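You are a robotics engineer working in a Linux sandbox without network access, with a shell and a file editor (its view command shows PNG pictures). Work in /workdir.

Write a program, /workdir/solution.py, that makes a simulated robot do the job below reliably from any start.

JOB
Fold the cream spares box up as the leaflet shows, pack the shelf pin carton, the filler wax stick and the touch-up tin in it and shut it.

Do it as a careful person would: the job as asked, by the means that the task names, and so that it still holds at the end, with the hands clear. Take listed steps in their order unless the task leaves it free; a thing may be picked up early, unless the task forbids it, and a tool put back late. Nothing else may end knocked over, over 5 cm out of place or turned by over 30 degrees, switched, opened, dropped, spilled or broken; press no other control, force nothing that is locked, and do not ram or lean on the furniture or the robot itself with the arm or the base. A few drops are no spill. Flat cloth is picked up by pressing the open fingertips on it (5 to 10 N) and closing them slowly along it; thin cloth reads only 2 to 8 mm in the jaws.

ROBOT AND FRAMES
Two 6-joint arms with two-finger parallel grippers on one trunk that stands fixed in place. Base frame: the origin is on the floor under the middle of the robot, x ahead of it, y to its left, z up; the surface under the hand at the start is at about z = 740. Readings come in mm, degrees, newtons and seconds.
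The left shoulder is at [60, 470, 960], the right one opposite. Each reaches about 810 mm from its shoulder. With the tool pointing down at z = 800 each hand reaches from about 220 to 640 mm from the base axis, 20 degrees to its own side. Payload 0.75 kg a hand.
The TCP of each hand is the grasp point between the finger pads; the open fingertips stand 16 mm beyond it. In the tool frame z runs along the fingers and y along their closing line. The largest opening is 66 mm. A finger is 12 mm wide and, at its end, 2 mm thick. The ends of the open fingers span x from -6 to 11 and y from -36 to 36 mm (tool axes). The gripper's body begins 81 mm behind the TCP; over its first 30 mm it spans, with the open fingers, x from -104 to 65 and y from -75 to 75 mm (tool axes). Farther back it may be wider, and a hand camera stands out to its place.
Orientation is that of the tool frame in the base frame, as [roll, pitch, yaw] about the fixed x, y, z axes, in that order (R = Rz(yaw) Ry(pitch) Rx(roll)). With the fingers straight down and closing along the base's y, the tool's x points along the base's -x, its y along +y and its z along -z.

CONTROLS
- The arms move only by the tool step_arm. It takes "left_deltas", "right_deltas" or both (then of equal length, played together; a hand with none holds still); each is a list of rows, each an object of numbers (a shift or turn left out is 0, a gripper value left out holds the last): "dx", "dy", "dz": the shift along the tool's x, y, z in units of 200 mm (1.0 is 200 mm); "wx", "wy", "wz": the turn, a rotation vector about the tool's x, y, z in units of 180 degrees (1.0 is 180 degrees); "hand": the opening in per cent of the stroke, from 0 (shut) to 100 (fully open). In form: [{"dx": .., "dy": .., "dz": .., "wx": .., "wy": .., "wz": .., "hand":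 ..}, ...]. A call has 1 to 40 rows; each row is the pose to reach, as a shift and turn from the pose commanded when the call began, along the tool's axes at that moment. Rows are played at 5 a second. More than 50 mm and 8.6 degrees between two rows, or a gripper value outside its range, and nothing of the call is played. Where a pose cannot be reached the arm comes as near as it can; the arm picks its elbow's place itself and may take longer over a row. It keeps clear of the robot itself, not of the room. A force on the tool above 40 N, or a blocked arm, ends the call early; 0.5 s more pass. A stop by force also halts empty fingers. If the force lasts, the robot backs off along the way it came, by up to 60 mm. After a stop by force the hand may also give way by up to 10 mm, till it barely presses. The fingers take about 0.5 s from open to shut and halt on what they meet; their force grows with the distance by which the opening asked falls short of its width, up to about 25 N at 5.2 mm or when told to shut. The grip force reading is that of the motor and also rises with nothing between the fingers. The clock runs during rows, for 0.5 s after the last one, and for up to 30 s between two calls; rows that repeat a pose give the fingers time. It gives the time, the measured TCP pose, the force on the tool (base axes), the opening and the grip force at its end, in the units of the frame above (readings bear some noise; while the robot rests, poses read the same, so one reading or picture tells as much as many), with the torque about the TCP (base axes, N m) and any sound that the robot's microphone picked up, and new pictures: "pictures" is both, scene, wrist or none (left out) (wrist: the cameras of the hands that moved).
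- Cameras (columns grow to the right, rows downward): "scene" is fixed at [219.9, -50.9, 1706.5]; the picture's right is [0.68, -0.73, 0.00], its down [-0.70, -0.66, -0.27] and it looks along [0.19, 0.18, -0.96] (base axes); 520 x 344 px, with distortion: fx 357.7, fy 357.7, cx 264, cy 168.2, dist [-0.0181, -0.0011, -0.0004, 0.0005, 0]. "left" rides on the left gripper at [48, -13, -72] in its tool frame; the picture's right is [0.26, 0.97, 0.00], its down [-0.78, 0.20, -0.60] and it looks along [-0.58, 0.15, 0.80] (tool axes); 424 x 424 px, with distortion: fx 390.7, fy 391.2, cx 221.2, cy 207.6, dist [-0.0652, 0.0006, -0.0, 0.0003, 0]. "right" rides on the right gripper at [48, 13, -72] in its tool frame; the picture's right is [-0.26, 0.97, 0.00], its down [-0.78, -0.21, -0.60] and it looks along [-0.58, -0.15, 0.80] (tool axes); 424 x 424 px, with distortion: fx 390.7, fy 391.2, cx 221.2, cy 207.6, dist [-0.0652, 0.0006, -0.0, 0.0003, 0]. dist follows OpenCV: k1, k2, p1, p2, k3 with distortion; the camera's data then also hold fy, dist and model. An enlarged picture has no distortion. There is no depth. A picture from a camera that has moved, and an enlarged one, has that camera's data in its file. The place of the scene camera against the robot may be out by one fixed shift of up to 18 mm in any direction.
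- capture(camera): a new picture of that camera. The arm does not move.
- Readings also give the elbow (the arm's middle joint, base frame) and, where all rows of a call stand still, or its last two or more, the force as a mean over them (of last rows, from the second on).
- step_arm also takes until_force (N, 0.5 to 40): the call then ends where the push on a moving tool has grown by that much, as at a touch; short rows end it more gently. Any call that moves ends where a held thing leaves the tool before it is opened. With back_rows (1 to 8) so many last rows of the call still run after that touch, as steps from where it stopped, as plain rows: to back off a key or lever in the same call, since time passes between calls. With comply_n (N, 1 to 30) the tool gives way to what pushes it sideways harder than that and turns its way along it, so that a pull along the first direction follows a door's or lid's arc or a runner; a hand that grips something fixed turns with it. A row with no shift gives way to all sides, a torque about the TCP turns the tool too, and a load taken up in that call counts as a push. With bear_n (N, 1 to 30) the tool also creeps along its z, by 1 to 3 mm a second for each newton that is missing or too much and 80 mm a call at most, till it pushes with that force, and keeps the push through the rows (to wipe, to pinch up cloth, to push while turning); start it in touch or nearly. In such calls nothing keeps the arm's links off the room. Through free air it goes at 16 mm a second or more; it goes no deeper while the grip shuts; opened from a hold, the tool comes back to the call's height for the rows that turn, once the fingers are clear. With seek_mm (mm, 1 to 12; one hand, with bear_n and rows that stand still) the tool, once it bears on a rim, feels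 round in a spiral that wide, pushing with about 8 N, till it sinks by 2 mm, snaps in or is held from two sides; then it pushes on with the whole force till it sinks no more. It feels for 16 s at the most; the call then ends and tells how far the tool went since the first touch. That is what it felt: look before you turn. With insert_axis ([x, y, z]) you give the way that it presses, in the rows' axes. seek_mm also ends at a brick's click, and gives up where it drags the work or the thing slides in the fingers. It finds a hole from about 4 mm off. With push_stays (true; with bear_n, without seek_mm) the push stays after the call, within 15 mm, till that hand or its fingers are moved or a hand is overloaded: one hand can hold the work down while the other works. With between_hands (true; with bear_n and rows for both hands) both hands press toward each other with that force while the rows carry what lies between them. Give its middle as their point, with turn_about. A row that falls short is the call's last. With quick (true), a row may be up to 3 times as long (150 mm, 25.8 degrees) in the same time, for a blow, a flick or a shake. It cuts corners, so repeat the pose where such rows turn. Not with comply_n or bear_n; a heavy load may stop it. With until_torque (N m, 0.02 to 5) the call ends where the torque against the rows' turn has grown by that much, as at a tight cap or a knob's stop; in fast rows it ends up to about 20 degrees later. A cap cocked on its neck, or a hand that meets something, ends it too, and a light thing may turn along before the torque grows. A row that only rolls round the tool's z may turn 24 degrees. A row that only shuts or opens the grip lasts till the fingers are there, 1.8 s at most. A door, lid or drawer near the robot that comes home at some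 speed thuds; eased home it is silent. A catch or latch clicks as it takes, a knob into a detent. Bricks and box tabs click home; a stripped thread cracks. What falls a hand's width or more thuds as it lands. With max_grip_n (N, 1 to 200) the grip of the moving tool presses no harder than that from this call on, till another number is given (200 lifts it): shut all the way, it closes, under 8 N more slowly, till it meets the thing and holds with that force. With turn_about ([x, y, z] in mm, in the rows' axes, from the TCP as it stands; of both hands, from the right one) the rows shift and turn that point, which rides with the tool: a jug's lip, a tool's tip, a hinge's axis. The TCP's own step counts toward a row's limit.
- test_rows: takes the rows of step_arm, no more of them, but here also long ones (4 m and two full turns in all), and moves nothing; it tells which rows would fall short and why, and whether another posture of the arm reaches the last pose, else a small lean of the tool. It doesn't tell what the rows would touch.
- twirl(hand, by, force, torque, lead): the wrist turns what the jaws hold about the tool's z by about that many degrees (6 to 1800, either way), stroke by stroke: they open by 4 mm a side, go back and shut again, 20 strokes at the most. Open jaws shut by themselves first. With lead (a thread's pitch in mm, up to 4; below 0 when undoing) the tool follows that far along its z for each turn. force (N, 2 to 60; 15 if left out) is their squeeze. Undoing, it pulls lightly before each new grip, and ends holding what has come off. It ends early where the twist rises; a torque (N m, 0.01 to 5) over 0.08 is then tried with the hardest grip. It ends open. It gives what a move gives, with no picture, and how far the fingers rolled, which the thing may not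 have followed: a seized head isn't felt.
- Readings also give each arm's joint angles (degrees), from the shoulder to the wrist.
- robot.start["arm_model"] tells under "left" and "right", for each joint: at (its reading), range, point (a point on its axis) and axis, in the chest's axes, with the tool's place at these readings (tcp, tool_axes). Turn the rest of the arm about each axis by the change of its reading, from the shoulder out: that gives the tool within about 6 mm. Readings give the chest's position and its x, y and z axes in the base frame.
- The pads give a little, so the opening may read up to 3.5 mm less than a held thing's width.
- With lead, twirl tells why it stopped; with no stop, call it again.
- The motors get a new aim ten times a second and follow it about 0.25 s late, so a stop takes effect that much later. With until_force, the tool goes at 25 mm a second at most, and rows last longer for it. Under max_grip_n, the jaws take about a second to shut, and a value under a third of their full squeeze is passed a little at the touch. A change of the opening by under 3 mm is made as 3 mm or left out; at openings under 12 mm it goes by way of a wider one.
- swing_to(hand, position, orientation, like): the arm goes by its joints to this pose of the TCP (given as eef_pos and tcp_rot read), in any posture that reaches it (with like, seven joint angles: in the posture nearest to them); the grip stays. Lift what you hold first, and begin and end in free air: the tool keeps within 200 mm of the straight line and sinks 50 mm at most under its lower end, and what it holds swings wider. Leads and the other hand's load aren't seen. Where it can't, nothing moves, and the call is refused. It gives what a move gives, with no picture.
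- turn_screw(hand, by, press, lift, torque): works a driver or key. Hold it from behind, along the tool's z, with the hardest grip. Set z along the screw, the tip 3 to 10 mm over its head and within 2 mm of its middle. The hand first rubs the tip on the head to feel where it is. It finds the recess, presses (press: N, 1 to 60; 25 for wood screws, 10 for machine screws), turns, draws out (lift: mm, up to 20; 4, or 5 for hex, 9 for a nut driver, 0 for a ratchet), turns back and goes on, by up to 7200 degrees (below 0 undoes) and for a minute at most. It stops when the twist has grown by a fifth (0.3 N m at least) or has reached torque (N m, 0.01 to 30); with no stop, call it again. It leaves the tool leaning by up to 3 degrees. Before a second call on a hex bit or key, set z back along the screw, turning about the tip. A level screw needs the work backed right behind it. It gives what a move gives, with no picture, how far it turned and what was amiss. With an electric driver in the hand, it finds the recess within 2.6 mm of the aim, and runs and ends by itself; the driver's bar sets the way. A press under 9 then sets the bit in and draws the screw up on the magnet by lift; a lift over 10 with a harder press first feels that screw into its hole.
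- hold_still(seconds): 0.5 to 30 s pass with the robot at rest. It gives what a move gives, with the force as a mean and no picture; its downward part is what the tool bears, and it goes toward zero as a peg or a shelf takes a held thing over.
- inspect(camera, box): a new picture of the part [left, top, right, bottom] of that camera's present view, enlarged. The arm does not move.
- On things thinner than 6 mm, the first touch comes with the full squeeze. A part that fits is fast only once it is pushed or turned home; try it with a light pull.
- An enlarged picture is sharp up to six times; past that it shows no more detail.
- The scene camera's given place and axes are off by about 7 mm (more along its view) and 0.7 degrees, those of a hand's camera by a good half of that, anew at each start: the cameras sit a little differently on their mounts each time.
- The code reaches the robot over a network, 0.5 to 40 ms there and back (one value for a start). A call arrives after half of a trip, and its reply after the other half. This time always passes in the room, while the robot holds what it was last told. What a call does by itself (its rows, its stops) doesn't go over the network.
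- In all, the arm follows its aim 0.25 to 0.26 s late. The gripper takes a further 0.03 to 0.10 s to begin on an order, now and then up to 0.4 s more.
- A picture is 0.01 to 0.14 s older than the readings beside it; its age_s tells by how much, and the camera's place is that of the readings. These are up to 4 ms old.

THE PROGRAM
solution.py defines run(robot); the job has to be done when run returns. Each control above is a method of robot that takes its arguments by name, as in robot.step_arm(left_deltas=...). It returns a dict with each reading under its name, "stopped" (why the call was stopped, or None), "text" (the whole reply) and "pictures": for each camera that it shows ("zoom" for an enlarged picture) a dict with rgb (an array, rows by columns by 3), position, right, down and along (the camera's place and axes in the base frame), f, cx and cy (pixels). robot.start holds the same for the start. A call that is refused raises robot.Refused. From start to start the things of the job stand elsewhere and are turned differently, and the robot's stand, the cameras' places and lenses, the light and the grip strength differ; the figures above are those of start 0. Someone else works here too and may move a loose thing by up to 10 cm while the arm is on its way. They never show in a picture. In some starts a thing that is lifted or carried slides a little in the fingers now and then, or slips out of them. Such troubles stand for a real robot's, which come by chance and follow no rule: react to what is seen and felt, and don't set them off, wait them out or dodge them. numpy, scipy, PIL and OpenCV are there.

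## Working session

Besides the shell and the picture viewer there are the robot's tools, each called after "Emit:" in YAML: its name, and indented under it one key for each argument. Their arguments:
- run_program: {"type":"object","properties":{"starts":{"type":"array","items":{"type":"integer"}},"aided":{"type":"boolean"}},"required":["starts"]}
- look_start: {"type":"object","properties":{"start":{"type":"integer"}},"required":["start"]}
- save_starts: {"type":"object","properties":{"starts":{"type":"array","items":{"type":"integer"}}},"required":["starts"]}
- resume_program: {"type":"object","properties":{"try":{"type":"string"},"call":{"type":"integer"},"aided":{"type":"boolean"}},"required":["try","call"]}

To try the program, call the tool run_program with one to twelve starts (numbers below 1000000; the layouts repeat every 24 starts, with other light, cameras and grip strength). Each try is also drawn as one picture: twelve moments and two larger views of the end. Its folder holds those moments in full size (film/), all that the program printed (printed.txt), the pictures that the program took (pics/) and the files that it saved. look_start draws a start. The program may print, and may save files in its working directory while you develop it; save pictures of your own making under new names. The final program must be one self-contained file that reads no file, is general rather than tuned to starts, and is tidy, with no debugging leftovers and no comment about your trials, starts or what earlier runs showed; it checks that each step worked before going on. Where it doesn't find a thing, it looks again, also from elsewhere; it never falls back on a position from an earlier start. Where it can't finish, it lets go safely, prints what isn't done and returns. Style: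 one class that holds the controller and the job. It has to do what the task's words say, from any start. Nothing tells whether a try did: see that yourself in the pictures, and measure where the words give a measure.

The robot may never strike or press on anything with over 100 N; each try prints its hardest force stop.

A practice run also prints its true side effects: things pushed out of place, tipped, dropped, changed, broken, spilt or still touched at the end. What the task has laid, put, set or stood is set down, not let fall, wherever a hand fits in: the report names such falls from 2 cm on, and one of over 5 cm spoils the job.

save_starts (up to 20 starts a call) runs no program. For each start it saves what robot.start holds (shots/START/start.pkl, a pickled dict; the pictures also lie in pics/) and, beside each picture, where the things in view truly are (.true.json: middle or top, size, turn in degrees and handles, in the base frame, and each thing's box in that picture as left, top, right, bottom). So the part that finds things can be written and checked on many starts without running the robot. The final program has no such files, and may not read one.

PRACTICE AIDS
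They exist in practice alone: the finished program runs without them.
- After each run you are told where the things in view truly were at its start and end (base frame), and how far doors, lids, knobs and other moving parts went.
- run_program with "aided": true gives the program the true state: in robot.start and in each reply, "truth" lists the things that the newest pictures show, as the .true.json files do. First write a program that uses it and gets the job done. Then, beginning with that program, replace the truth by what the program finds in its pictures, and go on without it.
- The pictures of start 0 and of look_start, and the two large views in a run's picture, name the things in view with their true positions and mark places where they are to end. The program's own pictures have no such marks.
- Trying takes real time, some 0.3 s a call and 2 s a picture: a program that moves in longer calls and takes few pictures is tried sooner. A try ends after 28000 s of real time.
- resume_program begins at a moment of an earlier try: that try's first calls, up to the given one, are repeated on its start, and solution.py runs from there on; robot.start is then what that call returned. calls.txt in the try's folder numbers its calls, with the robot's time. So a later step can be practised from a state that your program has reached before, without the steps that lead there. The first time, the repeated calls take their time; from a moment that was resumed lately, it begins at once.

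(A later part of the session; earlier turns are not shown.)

```bash
cd /workdir/dev && cat parts/6_things.py parts/8_run.py harness.py
```

```text
    # ---- moving the things
    def room(self, hand, tip, opening, obstacles):
        """How much a fingertip pose has to spare, in mm or degrees, in each respect that limits it."""
        points = apply(tip, np.vstack([GRIPPER_BODY, finger_points(opening, range(0, 60, 8))]))
        tcp, (x, _, z) = self.box @ tip @ inv(TIP), apply(self.box, points).T
        joints, reach = solve(hand, tcp), stretch(hand, tcp)
        return np.r_[585 - reach, reach - 190, joints - JOINT_LOW - 5, JOINT_HIGH - joints - 5, joints[4] - 15,
                     np.maximum(x - 182, z - 840).min(),
                     (max(self.far, tcp[0, 3] + 40) + 0.7 * (z - TABLE) - x).min(),
                     3 * (obstacles.query(points, distance_upper_bound=30)[0].min() - 1)]

    def plan_transfer(self, name, places, slants):
        """The hand, its hold on the thing, its opening and the place that leave the most room, if any will do."""
        others = [other for other in self.things if other != name and norm(self.thing(other)[:2, 3]) > 100]
        cloud = np.vstack([apply(frame, panel_points(panel)) for panel, frame in panel_poses(self.angles).items()]
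                          + [apply(self.thing(other), thing_points(other)) for other in others])
        obstacles, width = cKDTree(cloud[cloud[:, 2] > CARD]), THINGS[name][0][1]
        least, best = np.inf, None
        for hand, heading, (tilt, cant), slack in product(SIDE, range(0, 360, 30 if is_round(name) else 180), slants, (24, 10)):
            opening = min(width + slack, 66)
            hold = standing((2.5 if cant else 4) * Z, point(heading, 90 - tilt, 180) @ turn(X, cant), opening)
            taking = np.r_[self.room(hand, self.thing(name) @ hold, opening, obstacles), slack - 8, 20 - abs(cant),
                           5 * (13 - hold[2, 3])]
            for place in places if taking.min() > 0 else []:
                place = place @ pose(rotation=turn(Z, -heading))
                room = np.r_[taking, self.room(hand, place @ hold, width + 4, obstacles)]
                cost = np.exp(-room / 10).sum() + norm((place - self.thing(name))[:3, 3]) / 1000
                if room.min() > 0 and cost < least:
                    least, best = cost, (hand, hold, opening, place)
        return best

    def has_stayed(self, name, hand):
        """Looks at a thing with the hand's camera, and tells whether it is about where it was last seen."""
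        seen = self.things[name]
        if not self.spot_thing(name, hand, seen[:, 3], 130):
            self.withdraw(hand)
            self.find_thing(name)
            return False
        now = self.things[name]
        self.things[name] = now = pose(now[:3, 3], seen[:3, :3] if is_round(name) else
                                       axes(Z, now[:3, 0] * np.sign(now[:3, 0] @ seen[:3, 0])))
        return abs(apply(now - seen, [30 * X, -30 * X])).max() < 12

    def transfer(self, name, places, slants):
        """Takes a thing to the handiest of these places, if there is a way to."""
        for _ in range(4):
            plan = self.plan_transfer(name, places, slants)
            if plan is None:
                return False
            hand, hold, opening, place = plan
            self.hover(hand, self.thing(name) @ hold @ pose(20 * X), 80)
            if self.has_stayed(name, hand):
                self.move(hand, pose(60 * Z) @ self.thing(name) @ hold, pose(25 * Z) @ self.thing(name) @ hold)
                if self.has_stayed(name, hand):
                    self.carry(name, hand, self.thing(name) @ hold, opening, place @ hold)
                    self.things[name] = self.box @ place
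                    return True
            self.withdraw(hand)
        raise Failed(f"the {name} was not where it had been seen")

    def carry(self, name, hand, start, opening, end):
        """Grips a thing gently at one fingertip pose and sets it down at another; on trouble it is put back."""
        width = THINGS[name][0][1]
        self.move(hand, self.at(hand), pose(24 * Z) @ start, grip=opening)
        self.move(hand, start, speed=40)
        self.move(hand, start, start, start, grip=0, max_grip_n=8)
        if abs(self.opening(hand) - width) > 7:
            raise Failed(f"the fingers missed the {name}")
        self.load[hand] = width
        lift = pose((80 if max(self.angles.values()) > 10 else 28) * Z)
        try:
            self.move(hand, lift @ start, speed=100)
            self.travel(hand, self.gate(hand, lift @ end) if norm(end[:2, 3]) < 100 else lift @ end)
            self.move(hand, lift @ end, pose(8 * Z) @ end, speed=110)
            self.move(hand, pose(-Z) @ end, speed=20)
        except Failed:
            if self.opening(hand) > width - 8:
                self.hover(hand, start, (lift @ start)[2, 3])
                self.move(hand, start, speed=40)
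            raise
        finally:
            self.load[hand] = 0.0
        self.shift(hand, grip=width + 4, max_grip_n=200)
        self.shift(hand, 20 * Z, speed=50)

    def work_area(self):
        """The outlines that the blank will cover on its way, each with the margin to be kept round it."""
        def hull(*frames):
            return cv2.convexHull(np.vstack([OUTLINE @ f[:2, :2].T + f[:2, 3] for f in frames]).astype(np.float32))

        return [(hull(square(FLAT_X), square(FRONT_X)), 45)] + [
            (hull(blend(self.box, square(FLAT_X), share)), 0) for share in np.linspace(0.2, 1, 5)]

    def space_at(self, name, frame):
        """How far a thing at this frame is from being in the way."""
        corners = cv2.convexHull(apply(frame, thing_points(name))[:, :2].astype(np.float32))[:, 0]
        return min(-cv2.pointPolygonTest(outline, corner.tolist(), True) - margin
                   for outline, margin in self.work_area() for corner in corners)

    def set_aside(self, name):
        side, places = "left" if self.things[name][1, 3] > 0 else "right", []
        others = [frame[:3, 3] for other, frame in self.things.items() if other != name]
        for spot in self.free_spots(lattice((330, 300, TABLE), (530, 420, TABLE), 40) * vec(1, -SIDE[side], 1)):
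            frames = [pose(spot, turn(Z, yaw) @ axes(Z, spot - shoulder(side))) for yaw in (-90, 90)]
            if self.space_at(name, frames[0]) > 15 and all(norm(spot - o) > 100 for o in others):
                places += [inv(self.box) @ frame for frame in frames]
        if not self.transfer(name, places, list(product((-40, -20, 0, 20, 40), (-15, 0, 15)))):
            raise Failed(f"there is no way to move the {name}")

    def is_clear(self, name):
        self.locate()
        for other in THINGS:
            if other == name or other not in self.things:
                self.find_thing(other)
        return self.space_at(name, self.things[name]) > 0

    def pack(self, name):
        if not self.transfer(name, [pose((THINGS[name][1], 4, CARD), turn(Z, 90))], [(18, 0)]):
            self.set_aside(name)

    def is_packed(self, name):
        self.locate()
        view = self.view("scene", apply(self.box, RIMS["base"]))
        place, score = match_thing(view, name, self.box @ pose(CARD * Z), (70, 36))
        self.matched(name, "box", place, score)  # DEV
        return score > 0.1

    # ---- the job
    def rest(self):
        for hand in SIDE:
            self.withdraw(hand)

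    def steps(self):
        """Each step's name, what does it and what tells that it is done."""
        def crease(name, least, action, *arguments):
            return "fold the " + name, partial(action, *arguments), partial(self.is_bent, name, least)

        def slide(x):
            return "slide the box into reach", partial(self.carry_by_ear, x), partial(self.is_square, x, 9)

        straighten = "straighten the box", self.carry_tray, partial(self.is_square, TRAY_X, 14)
        return [("find the blank", self.survey, self.is_surveyed),
                *[("move aside the " + n, partial(self.set_aside, n), partial(self.is_clear, n)) for n in THINGS],
                ("lay the blank square", self.drag_blank, partial(self.is_square, FLAT_X)),
                *[crease(hand + " back ear", 78, self.crease_back_ear, hand) for hand in SIDE],
                crease("back wall", 38, self.crease_back_wall),
                slide(FRONT_X),
                crease("front wall", 76, self.crease_front_wall),
                *[crease(hand + " front ear", 78, self.crease_front_ear, hand) for hand in SIDE],
                slide(TRAY_X),
                *[(f"lock the {h} side", partial(self.fold_side, h), partial(self.is_locked, h)) for h in SIDE],
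                straighten,
                *[("pack the " + n, partial(self.pack, n), partial(self.is_packed, n)) for n in THINGS],
                crease("tuck flap", 48, self.crease_tuck),
                *[crease(hand + " lid wing", 80, self.crease_wing, hand) for hand in SIDE],
                straighten,
                ("shut the lid", self.shut_lid, self.is_shut)]

    def attempt(self, name, action, done):
        for _ in range(5):
            try:
                if done():
                    return
                action()
                self.rest()
            except (Failed, self.robot.Refused) as trouble:
                print(f"Trouble while trying to {name}: {trouble}")
                self.let_go()
        if not done():
            raise Failed("could not " + name)

    def work(self):
        steps = self.steps()
        try:
            while steps:
                self.attempt(*steps[0])
                steps.pop(0)
        except (Failed, self.robot.Refused) as trouble:
            self.let_go()
            print(f"Stopped: {trouble}. Not done: {'; '.join(step[0] for step in steps)}.")
        else:
            print("The box is folded, packed and shut.")


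def run(robot):
    BoxPacker(robot).work()
"""Dev only: logging, records, checkpoints, truth-based sight."""
import pickle, time, os, glob, traceback, sys
from lib import true_box
from job import *
SHORT={'back wall':'BW','front wall':'FW','left back ear':'LBE','left front ear':'LFE','right back ear':'RBE','right front ear':'RFE','left inner wall':'LI','right inner wall':'RI','left wall top':'LT','right wall top':'RT','left outer wall':'LO','right outer wall':'RO','lid':'LID','tuck flap':'TUCK','left lid wing':'LW','right lid wing':'RW'}
def where(n=3): return '/'.join([f.name for f in traceback.extract_stack() if f.filename.endswith('job.py') and f.name not in('work','attempt','move','shift','play','call','look','__enter__','__exit__','<listcomp>')][-n:])
class Harness(BoxPacker):
    stop_after=None; tries=9
    def __init__(s,robot):
        s._f=open('log.txt','w'); s._t0=time.time(); s._rec=[]; s._moves=[]; s.n=0; s._truth=None; s.known={}; s.items={}; s.step=0; s.raw_box=None
        super().__init__(robot); s.note(robot.start); s.resumed=None
        if robot.start.get('clock',0)>0:
            key=s._key(robot.start); fs=sorted(glob.glob(f'/workdir/runs/*/ck_*_{key}.pkl'))
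            if not fs:
                st=os.getcwd().split('_start')[-1].split('_')[0]
                fs=sorted(glob.glob(f'/workdir/runs/*_start{st}/ck_*.pkl'),key=lambda f:(-round(abs(float(f.split('_')[-2])-robot.start['clock']),0),f))
            s.__dict__.update(pickle.load(open(fs[-1],'rb'))); s.resumed=fs[-1]; s.log('resumed',fs[-1],key)
    def _key(s,r): return f"{r['clock']:.1f}_{round(r['left_eef_pos'][0])}"
    def log(s,*a):
        np.set_printoptions(precision=1,suppress=True,linewidth=250)
        print(f"[{s.n} {s.readings.get('clock',0):.0f}s]",*[round(float(x),2) if isinstance(x,(float,np.floating)) else x for x in a],file=s._f,flush=True)
    def note(s,r):
        t=r.get('truth')
        if not t: return
        s._truth=t; s.known.update({x['name'][17:]:x['now'] for x in t if 'now' in x}); s.items.update({x['name']:x for x in t if x['name'] in THINGS})
        b=[x for x in t if x['name']=='cream spares box']
        if b: s.raw_box=true_box(t,all(abs(a)<2 for a in s.known.values())); s.btilt=b[0]['tilt']
    def true_box(s): return s.gauge@s.raw_box
    def true_thing(s,n): x=s.items[n]; return s.gauge@pose((*x['centre'][:2],x['foot_top_z'][0]),turn(Z,x['yaw']))
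    def call(s,control,**k):
        try: r=super().call(control,**k)
        except s.robot.Refused as e: s.n+=1; s.log('! REFUSED',control,where(),e); raise
        s.n+=1; s.note(r)
        if r.get('stopped'): s.log('! STOPPED',where(),r['stopped'])
        ex=[l for l in r['text'].split('\n') if not l.startswith(('left_','right_','chest','clock','taken','stops so far')) and 'times; it has' not in l and 'joints allow' not in l and (r.get('stopped') or '##') not in l]
        if ex: s.log('! text:',where(),ex)
        for c,p in (r.get('pictures') or {}).items():
            s._rec.append(dict(n=s.n,cam=k.get('camera',c),pic=p,known=dict(s.known),items=dict(s.items),raw_box=s.raw_box,gauge=getattr(s,'gauge',None),angles=dict(s.angles),things=dict(s.things),read={a:b for a,b in s.readings.items() if a not in('pictures','text','truth','arm_model')},box=s.box.copy(),offset=dict(s.offset),tilt=dict(s.tilt),tint=dict(s.tint),mount=dict(s.mount),scene_fix=s.scene_fix.copy(),tag=getattr(s,'tag',None),where=where(),step=s.step))
        return r
    def play(s,paths,**k):
        a0=dict(s.known); b0=s.raw_box; start={h:(s.goal[h],0,s.grip[h]) for h in SIDE}
        try: return super().play(paths,**k)
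        finally:
            s._moves.append(dict(n=s.n,where=where(),box=s.box.copy(),paths={h:[start[h]]+list(paths.get(h,[])) for h in SIDE},a0=a0,a1=dict(s.known)))
            o=[]
            for h in paths:
                T=s.tip(h); o+=[h[0],T[:3,3],'e',T[:3,3]-s.at(h)[:3,3],'F',(s.box[:3,:3].T@s.readings[h+'_force']).round().astype(int),'w',s.opening(h)]
            o+=[f'{SHORT[k]}={v:.0f}' for k,v in s.known.items() if abs(v-a0.get(k,0))>1.2]
            if b0 is not None:
                D=inv(b0)@s.raw_box
                if norm(D[:2,3])>1.5 or abs(D[1,0])>.012 or s.btilt>1: o+=['BOXMOVE',D[:2,3],rotvec(D[:3,:3])[2],'tilt',s.btilt]
            s.log(' .',where(),*o)
    def attempt(s,name,action,done):
        count=[0]
        def act():
            count[0]+=1
            if count[0]>s.tries: raise KeyError('dev: too many tries')
            s.log('DO',name,count[0])
            try: action()
            except Exception as e: s.log('! FAIL',repr(e)[:200],[f'{x.name}:{x.lineno}' for x in traceback.extract_tb(e.__traceback__)][1:]); raise
        a0=dict(s.known); super().attempt(name,act,done); s.step+=1
        if count[0]:
            s.checkpoint(); s.log('DONE',s.step,name,'x',count[0],*[f'{SHORT[k]}={v:.0f}' for k,v in s.known.items() if abs(v-a0.get(k,0))>1.5],'box',s.box[:2,3],rotvec(s.box[:3,:3])[2])
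    def checkpoint(s):
        r=s.call('hold_still',seconds=0.5)
        pickle.dump({k:v for k,v in s.__dict__.items() if not k.startswith('_') and k not in('robot','readings')},open(f'ck_{s.n}_s{s.step}_{s._key(r)}.pkl','wb'))
    def survey(s):
        super().survey()
        if s.raw_box is not None: s.gauge=s.box@inv(s.raw_box); s.log('gauge',apply(s.gauge,s.raw_box[:3,3])-s.raw_box[:3,3],rotvec(s.gauge[:3,:3]))
    def locate(s,*names): s.tag=('locate',s.n,names); super().locate(*names); s.tag=None
    def spot_thing(s,name,*a):
        s.tag=('spot',s.n,name); r=super().spot_thing(name,*a); s.tag=None; return r
    def fitted(s,views,box,a,names,misfit):
        if s.raw_box is None: D=inv(s.box)@box; return s.log('  V',where(2),f'mis={misfit:.3f}','moved',D[:2,3],rotvec(D[:3,:3])[2],*[f"{SHORT[n]}={a[n]:.0f}" for n in a if n in names or abs(a[n]-s.angles[n])>2])
        D=inv(s.true_box())@box; e=np.r_[D[:2,3],rotvec(D[:3,:3])[2]]; K=s.known
        bad=[n for n in a if abs(a[n]-K[n])>(7 if n in names or n in('lid','front wall','back wall') else 22)]
        s.log('? V' if bad or abs(e[:2]).max()>2.5 or abs(e[2])>1 or misfit>.025 else '  V',where(2),f'mis={misfit:.3f}',e,*[f"{SHORT[n]}={a[n]:.0f}/{K[n]:.0f}" for n in a if n in names or n in bad])
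    def matched(s,name,camera,place,score):
        if name not in s.items: return s.log('  T',name,camera,score,place[:2,3])
        D=inv(s.true_thing(name))@place; e=np.r_[D[:2,3],0 if is_round(name) else (rotvec(D[:3,:3])[2]+90)%180-90]; hit=score>(.1 if camera=='box' else .25)
        s.log('? T' if hit and abs(e).max()>6 or not hit and (camera!='box' or abs(e).max()<50) else '  T',name,camera,score,e)
    def steps(s): return super().steps()[s.step:s.stop_after]
    def main(s,f=None):
        try: (f or s.work)()
        except Exception as e: s.log('! CRASH',traceback.format_exc(limit=-2))
        pickle.dump(s._rec,open('rec.pkl','wb')); pickle.dump(s._moves,open('moves.pkl','wb')); s.log('END step',s.step,'real time',time.time()-s._t0,'cpu',time.process_time())
```

```bash
cd /workdir/dev && cat parts/7_fold.py; cat l.sh g.sh build.sh
```

```text
    # ---- moving the box
    def is_square(self, x, slack=6.0):
        self.locate()
        gap = inv(self.box) @ square(x)
        return norm(gap[:2, 3]) < slack and abs(rotvec(gap[:3, :3])[2]) < slack / 3

    def drag_blank(self):
        """Slides the flat blank under both hands till it lies square before the robot."""
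        gap, tips, paths = inv(self.box) @ square(FLAT_X), {}, {}
        gap[2, 3] = 0
        for hand, g in SIDE.items():
            self.press(hand, vec(g * 112, 84, CARD), gap[:3, :3] @ lean(hand, 10, 60), 12)
            tips[hand] = self.at(hand)
        count = int(max(norm(apply(gap, tip[:3, 3]) - tip[:3, 3]) for tip in tips.values()) / 12) + 2
        for hand, tip in tips.items():
            way = [pose(apply(blend(np.eye(4), gap, s), tip[:3, 3]), tip[:3, :3]) for s in np.linspace(0, 1, count)]
            pull = 5 * unit(way[-1][:3, 3] - way[-2][:3, 3])
            paths[hand] = self.line(hand, *way, way[-1], push=pull - 12 * Z)
        self.play(paths)
        self.play({hand: self.line(hand, self.at(hand), pose(15 * Z) @ self.at(hand), push=0 * Z) for hand in SIDE})
        self.box = self.box @ gap

    def carry_box(self, hand, x):
        """Slides the box by what this hand pinches till it lies square."""
        gap = inv(self.box) @ square(x)
        gap[2, 3] = 0
        self.move(hand, gap @ self.at(hand), speed=80)
        self.box = self.box @ gap

    def ear_grip(self, wall, lag):
        ear = panel_pose("right back ear", {"back wall": wall, "right back ear": 90})
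        return pose(apply(ear, (36, 27, 0)), turn(X, wall - lag) @ axes(-Z, -Y))

    def take_back_ear(self, lag):
        tip = self.ear_grip(self.angles["back wall"], lag)
        self.hover("right", tip, 100)
        self.move("right", pose(30 * Z) @ tip, grip=36)
        self.move("right", tip, speed=60)
        self.pinch("right", "right back ear")
        self.angles["right back ear"] = 90

    def carry_by_ear(self, x):
        self.take_back_ear(self.angles["back wall"] - 4)
        self.carry_box("right", x)
        self.shift("right", grip=30)

    @contextmanager
    def holding_front_wall(self, hand, force=12.0):
        """The inner finger stays close to the wall, and the gripper's body clear of the lid."""
        tip = pose((15 * SIDE[hand], -54, 11), lean(hand, 90, 90, 90))
        way = [pose(step) @ tip for step in ((0, -45, 62), (0, -25, 62), (0, -25, 5))]
        self.hover(hand, way[0], way[0][2, 3])
        self.move(hand, *way[1:], grip=66, speed=100)
        try:
            self.move(hand, pose(-12 * Y) @ tip, tip, grip=[34, 10], speed=40)
            self.pinch(hand, "front wall")
            self.shift(hand, push=-force * Z)
            self.locate()
            yield
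        finally:
            self.shift(hand, push=0 * Z)
            self.shift(hand, grip=20)
            self.move(hand, way[2], grip=[66], speed=30)
            self.move(hand, way[1], way[0], speed=100)

    def carry_tray(self):
        with self.holding_front_wall("right", 0):
            self.carry_box("right", TRAY_X)

    # ---- creasing
    def slope(self, name):
        return np.degrees(np.arccos(np.clip(panel_pose(name, self.angles)[2, 2], -1, 1)))

    def is_bent(self, name, least):
        self.locate(name)
        return self.angles[name] > least

    def pry(self, hand, name, edge, rotation, top, force):
        """Raises a flat flap by friction on its edge; edge(angle) is the frame of that edge, x outward."""
        points = finger_points(22) @ rotation.T
        points = points[points[:, 2] < points[:, 2].min() + 1]
        ahead = points @ edge(0)[:3, 0]
        contact = points[ahead < ahead.min() + 0.3].mean(0)
        contact[2] = points[:, 2].min() + CARD / 2

        def place(angle, out, up=0.0):
            return pose(apply(edge(angle), (out, 0, 0)) - contact + up * Z, rotation)

        def push(angle, share=1.0):
            return edge(angle)[:3, :3] @ vec(-force, 0, share * crease_force(name, angle, panel_length(name)))

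        self.move(hand, place(0, 10, 25), place(0, 8, 7), grip=22)
        self.move(hand, place(0, 5, 1), place(0, 3), speed=15)
        sink = np.clip(self.tip(hand)[2, 3] - place(0, 3)[2, 3], -0.5, 2.5)
        self.move(hand, place(0, -1.5, -sink), speed=12)
        holder = OTHER[hand]
        hold = self.push[holder] @ self.box[:3, :3]
        self.play({hand: self.line(hand, self.at(hand), push=push(0) - 1.5 * Z),
                   holder: self.line(holder, self.at(holder), push=hold - 0.45 * push(0))})
        angles = np.r_[1.5, 3, 4.5, 6, np.linspace(8, top, int(top / 6) + 1)]
        self.move(hand, *[place(a, -1.5) for a in angles], push=list(map(push, angles)))
        self.wait(6)
        angles = top * np.linspace(1, 0.45, 5)
        self.move(hand, *[place(a, -1.5) for a in angles], push=[push(a, 2 * a / top - 1) for a in angles])
        self.play({hand: self.line(hand, place(angles[-1], 0), place(angles[-1], 10), push=0 * Z, speed=40),
                   holder: self.line(holder, self.at(holder), push=hold)})

    def raise_flap(self, hand, name, edge, rotation, tops, force):
        self.hover(hand, pose(edge(0)[:3, 3], rotation), 80)
        self.locate()
        for top in tops * 3 if self.slope(name) < 15 else []:
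            self.pry(hand, name, edge, rotation, top, force)
            self.locate(name)
            if self.slope(name) > 8:
                return
        if self.slope(name) <= 8:
            raise Failed(f"the {name} would not lift")

    def sweep(self, hand, name, edge, rotation, start, top, overlap=10, effort=1.0):
        """Folds a raised flap on to top with the shut fingertips, holds it there and lets it spring back."""
        lever = (panel_length(name) - overlap + 1) / effort

        def place(angle, out=0.0):
            tip = touch(edge(angle) @ pose(out * X), rotation(angle), overlap)
            tip[2, 3] = max(tip[2, 3], standing(Z, rotation(angle))[2, 3])
            return tip

        def force(angle, share=1.0):
            return edge(angle)[:3, :3] @ vec(-3 if angle < 50 else 0, 0, crease_force(name, angle, lever)) * share

        self.move(hand, place(start - 6, 18), grip=0)
        self.move(hand, place(start - 6), place(start), speed=50)
        angles = np.linspace(start, top, int((top - start) / 9) + 2)
        self.move(hand, *map(place, angles), push=[force(a) for a in angles])
        self.wait(8)
        angles = np.linspace(top, 0.45 * top, int(top / 20) + 1)
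        self.move(hand, *map(place, angles), push=[force(a, max(2 * a / top - 1.3, 0)) for a in angles])

    def crease_back_ear(self, hand):
        name, holder = hand + " back ear", OTHER[hand]
        edge = rim(name, 25 * SIDE[hand])
        self.press(holder, vec(30 * SIDE[holder], 80, CARD), lean(holder, 55, 60))
        self.raise_flap(hand, name, edge, lean(hand, 0, 76, -90), [45], 11)
        self.sweep(hand, name, edge, lambda a: lean(hand, 0, 60, -90), self.angles[name], 170)

    def lift_back_wall(self, top, lags):
        """Stands the back wall up by its right ear, and keeps hold of it."""
        self.take_back_ear(lags[0])
        way = map(self.ear_grip, np.linspace(self.angles["back wall"], top, 12), np.linspace(*lags, 12))
        self.move("right", *way, push=-9 * Z)
        self.angles["back wall"] = top

    def crease_back_wall(self):
        self.press("left", vec(-45, 10, CARD), lean("left", 45, 60))
        self.locate()
        self.lift_back_wall(83, (32, 42))
        self.wait(8)
        self.move("right", *[self.ear_grip(a, 42) for a in (76, 69, 62, 55, 48)], push=0 * Z)
        self.shift("right", grip=30)

    def crease_front_wall(self):
        edge = rim("front wall", -65)
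        self.press("right", vec(-48, 0, CARD), lean("right", -20, 52, -28), 22)
        self.raise_flap("left", "front wall", edge, point(90, 73, 90), [11, 50], 12)
        self.unpress("right")
        self.press("right", vec(-20, 22, CARD), lean("right", -16, 67, -48), 22, 30)
        self.locate()
        first, last = pose(rotation=point(90, 72, 90)), pose(rotation=turn(Y, -45) @ point(90, 93, 89))
        self.sweep("left", "front wall", edge, lambda a: blend(first, last, np.interp(a, (40, 120), (0, 1)))[:3, :3],
                   self.angles["front wall"], 146)
        self.angles.update({hand + " front ear": -11 for hand in SIDE})

    def crease_front_ear(self, hand):
        name, holder = hand + " front ear", OTHER[hand]
        edge, start = rim(name, -20 * SIDE[hand], {"front wall": 86}), self.angles[name] - 9

        def rotation(angle):
            return turn(np.cross(edge(angle)[:3, 2], Z), 22) @ lean(hand, 45, 90)

        self.press(holder, vec(125 * SIDE[holder], 0, CARD), lean(holder, 10, 55))
        self.locate()
        self.hover(hand, touch(edge(start - 7), rotation(start)), 90)
        self.sweep(hand, name, edge, rotation, start, 158)
        edge, upright = rim("front wall", 60 * SIDE[hand]), turn(X, 20) @ lean(hand, 45, 90)
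        self.hover(hand, touch(edge(65), upright), 80)
        self.move(hand, touch(edge(65), upright), touch(edge(90), upright), speed=50, push=[0 * Y, 2 * Y])
        self.move(hand, touch(edge(75), upright), push=0 * Y)

    # ---- the sides
    def crease_side(self, hand):
        name, holder = hand + " inner wall", OTHER[hand]

        def edge(outer, rolled):
            return pose(-5 * Y) @ panel_pose(name, side_angles(hand, outer, rolled)) @ pose(panel_length(name) * X)

        self.press(holder, vec(32 * SIDE[holder], -6, CARD), lean(holder, 30, 71, 75))
        if self.slope(name) < 55:
            self.raise_flap(hand, name, lambda a: edge(0, a), lean(hand, 0, 78, -90), [45], 11)
            self.sweep(hand, name, lambda a: edge(np.clip(a - 30, 0, 90), a - np.clip(a - 30, 0, 90)),
                       lambda a: lean(hand, 0, np.interp(a, (40, 100), (55, 42)), -90), self.slope(name), 135, 20, 0.4)
            self.shift(hand, 30 * SIDE[hand] * X)

    def roll_side(self, hand):
        """One fingertip rolls the inner wall over the ears while the other backs the outer wall; then they pinch."""
        name, g = hand + " inner wall", SIDE[hand]
        tips, grips, pushes = [], [], []
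        for angle in np.r_[np.arange(70, 180, 10), np.arange(180, 241, 6)]:
            outer = min(angle - 30, 90)
            wall = panel_pose(name, side_angles(hand, outer, angle - outer))
            rotation = turn(X, 10) @ lean(hand, 0, np.interp(angle, (190, 240), (78, 90)), 90)
            contact = apply(wall, (40, 0, -CARD / 2)) - 9 * Y
            grips.append(min(94.7 - g * contact[0] + np.interp(angle, (120, 165, 185), (60, 14, 0)), 62))
            tips.append(pose(contact + grips[-1] / 2 * rotation[:, 1] * np.sign(g * rotation[0, 1]), rotation))
            pushes.append(wall[:3, 2] * np.interp(angle, (80, 150), (0, 2.5)))
        self.travel(hand, pose(35 * g * X) @ tips[0])
        self.locate(hand + " outer wall", name)
        self.move(hand, pose(15 * g * X) @ tips[0], tips[0], grip=62)
        self.move(hand, *tips, grip=grips, push=pushes)
        self.angles.update({crease: angle for crease, angle in TRAY.items() if not crease.startswith(OTHER[hand])})

    def pinch_side(self, hand):
        """Closes the double wall near its foot, little by little, and bears down so that the tabs find their slots."""
        def straddle(opening):
            return pose((SIDE[hand] * (94.7 - max(opening, 10) / 2), -5, 9), turn(X, 10) @ lean(hand, 0, 90, 90))

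        if self.grip[hand] == 0:
            self.hover(hand, straddle(40), 85)
            self.shift(hand, grip=40)
        self.move(hand, straddle(34), grip=[34], push=0 * Z, speed=40)
        grips = np.r_[28, 22, 17.6, np.repeat((14.4, 11.2, 8, 4.8), 2), 0]
        self.move(hand, *map(straddle, grips), grip=grips, push=[np.interp(g, (4, 12), (-16, 0)) * Z for g in grips])
        self.shift(hand, push=-27 * Z)
        self.shift(hand, push=0 * Z)
        self.shift(hand, grip=24)

    def seat_side(self, hand):
        """Pinches the wall and presses on its top till both tabs have clicked into the base."""
        for v, force in ((-22, 25), (-15, 29), (-30, 32), (-15, 32)):
            if self.clicks < 2:
                self.pinch_side(hand)
            if self.clicks < 2:
                self.press(hand, vec(SIDE[hand] * 88, v, 64.5), turn(X, 10) @ lean(hand, 15, 90), force, 85)
                self.unpress(hand)

    def is_locked(self, hand):
        self.locate(hand + " outer wall")
        return hand in self.clicked and self.angles[hand + " outer wall"] > 80

    def fold_side(self, hand):
        self.crease_side(hand)
        if hand == "left":
            self.unpress("right")
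            self.lift_back_wall(88, (54, 54))
        self.clicks = 0
        self.roll_side(hand)
        self.seat_side(hand)
        if self.clicks >= 2:
            self.clicked.add(hand)
        if hand == "left":
            self.shift("right", push=0 * Z)
            self.shift("right", grip=16)

    # ---- the lid
    def crease_tuck(self):
        def grip(angle, out=0.0):
            flap = panel_pose("tuck flap", {**TRAY, "tuck flap": angle})
            return flap @ pose((29, 54 + out, 0), turn(Z, -15) @ axes(-Y, X))

        start = self.angles["tuck flap"]
        with self.holding_front_wall("right"):
            self.hover("left", grip(start, 100), grip(start)[2, 3])
            self.move("left", grip(start, 40), grip(start), grip=60, speed=80)
            self.pinch("left", "tuck flap")
            self.move("left", *map(grip, np.linspace(start, 112, 17)))
            self.wait(8)
            self.move("left", *map(grip, np.linspace(112, 64, 8)))
            self.move("left", grip(64), grip(64), grip(64, 100), grip=25)

    def crease_wing(self, hand):
        """One fingertip folds the wing over while the other backs the lid."""
        name, rotation = hand + " lid wing", lean(hand, 0, 28)

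        def rows(angles):
            points = [apply(panel_pose(name, {**TRAY, name: a}), (41, 0, -CARD / 2)) for a in angles]
            grips = [np.clip(56.5 - p[1] + np.interp(a, (75, 110), (18, 0)), 0, 62) for a, p in zip(angles, points)]
            return [pose((p[0], p[1] + g / 2, 114), rotation) for p, g in zip(points, grips)], grips

        with self.holding_front_wall(OTHER[hand]):
            tips, grips = rows(np.linspace(0, 153, 18))
            self.hover(hand, pose((50 * SIDE[hand], 25, 0)) @ tips[0], 114)
            self.move(hand, self.at(hand), self.at(hand), pose(25 * Y) @ tips[0], grip=grips[0])
            self.move(hand, *tips, grip=grips)
            self.wait(8)
            tips, grips = rows(np.linspace(145, 75, 8))
            self.move(hand, *tips, grip=grips)
            self.shift(hand, 70 * SIDE[hand] * X)

    def shut_lid(self):
        """The open fingers straddle the lid's front edge and bend the tuck flap in while they lower the lid."""
        tips, grips, pushes, start = [], [], [], np.clip(self.angles["lid"], 0, 44)
        for lid, tuck in [(start, a) for a in range(55, 105, 8)] + [(a, 114) for a in np.linspace(start + 4, 76, 19)]:
            angles = {**TRAY, "lid": lid, "tuck flap": tuck}
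            top, flap = panel_pose("lid", angles), panel_pose("tuck flap", angles)
            rotation = point(90, np.interp(lid, (0, 48, 76), (72, 86, 58)), 90)
            across = rotation[:, 1] * np.sign(rotation[1, 1])
            contact = apply(flap, (32, 20, -CARD / 2))
            span = (apply(top, (0, 0, -CARD / 2)) - contact) @ top[:3, 2] / (across @ top[:3, 2])
            grips.append(span + np.interp(lid - start, (0, 12), (10, 0)))
            tips.append(pose(contact + grips[-1] / 2 * across, rotation))
            pushes.append(np.interp(tuck, (60, 110), (0, 4)) * flap[:3, 2]
                          + np.interp(lid - start, (0, 20), (0, 5)) * top[:3, 2])
        self.press("right", vec(90.5, 0, 64), lean("right", 0, 45, -90), 22, 85)
        self.locate()
        self.hover("left", tips[0], tips[0][2, 3] + 25)
        self.move("left", *tips, grip=grips, push=pushes)
        heel = contact + grips[-1] * across
        way = [pose(heel - s * 8 * Z, point(90, 58 + 32 * s, 90)) for s in np.linspace(0, 1, 5)[1:]]
        self.move("left", *[t @ pose(-grips[-1] / 2 * across @ rotation) for t in way], push=-6 * Z)
        self.shift("left", 40 * Z, push=0 * Z)
        self.withdraw("left")
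        self.angles.update({"lid": 80, "tuck flap": 95})
        if not self.is_shut(60):
            raise Failed("the lid's flaps did not go in")
        self.press("left", vec(-20, -35, 63), point(90, 80, 90), 12)
        self.wait(10)

    def is_shut(self, least=84):
        flaps = "tuck flap", "left lid wing", "right lid wing"
        self.locate("lid", *flaps)
        return self.angles["lid"] > least and all(self.angles[name] > 75 for name in flaps)

#!/bin/bash
N=$(ls /workdir/runs | tail -1 | cut -c1-3); for D in $(ls -dv /workdir/runs/${3:-$N}_*); do echo == $D; grep -E "${2:-.}" $D/log.txt | cut -c1-${1:-220}; done
#!/bin/bash
# g.sh run start from to [width]
awk -v a=$3 -v b=$4 '{n=substr($1,2)+0} n>=a&&n<=b' /workdir/runs/$1_start$2/log.txt | sed -E 's/ +/ /g; s/\[ /[/g; s/ \]/]/g; s/ [0-9]+s\] \.?/]/; s/[a-z_]+\/([a-z_]+\/[a-z_]+)/\1/' | cut -c1-${5:-190} | head -${6:-45}
#!/bin/bash
cd /workdir/dev && cat parts/[1-8]_*.py > job.py && python3 -c "import job"
```

```bash
cd /workdir/dev && ./build.sh && echo ok
```

```text
ok
```

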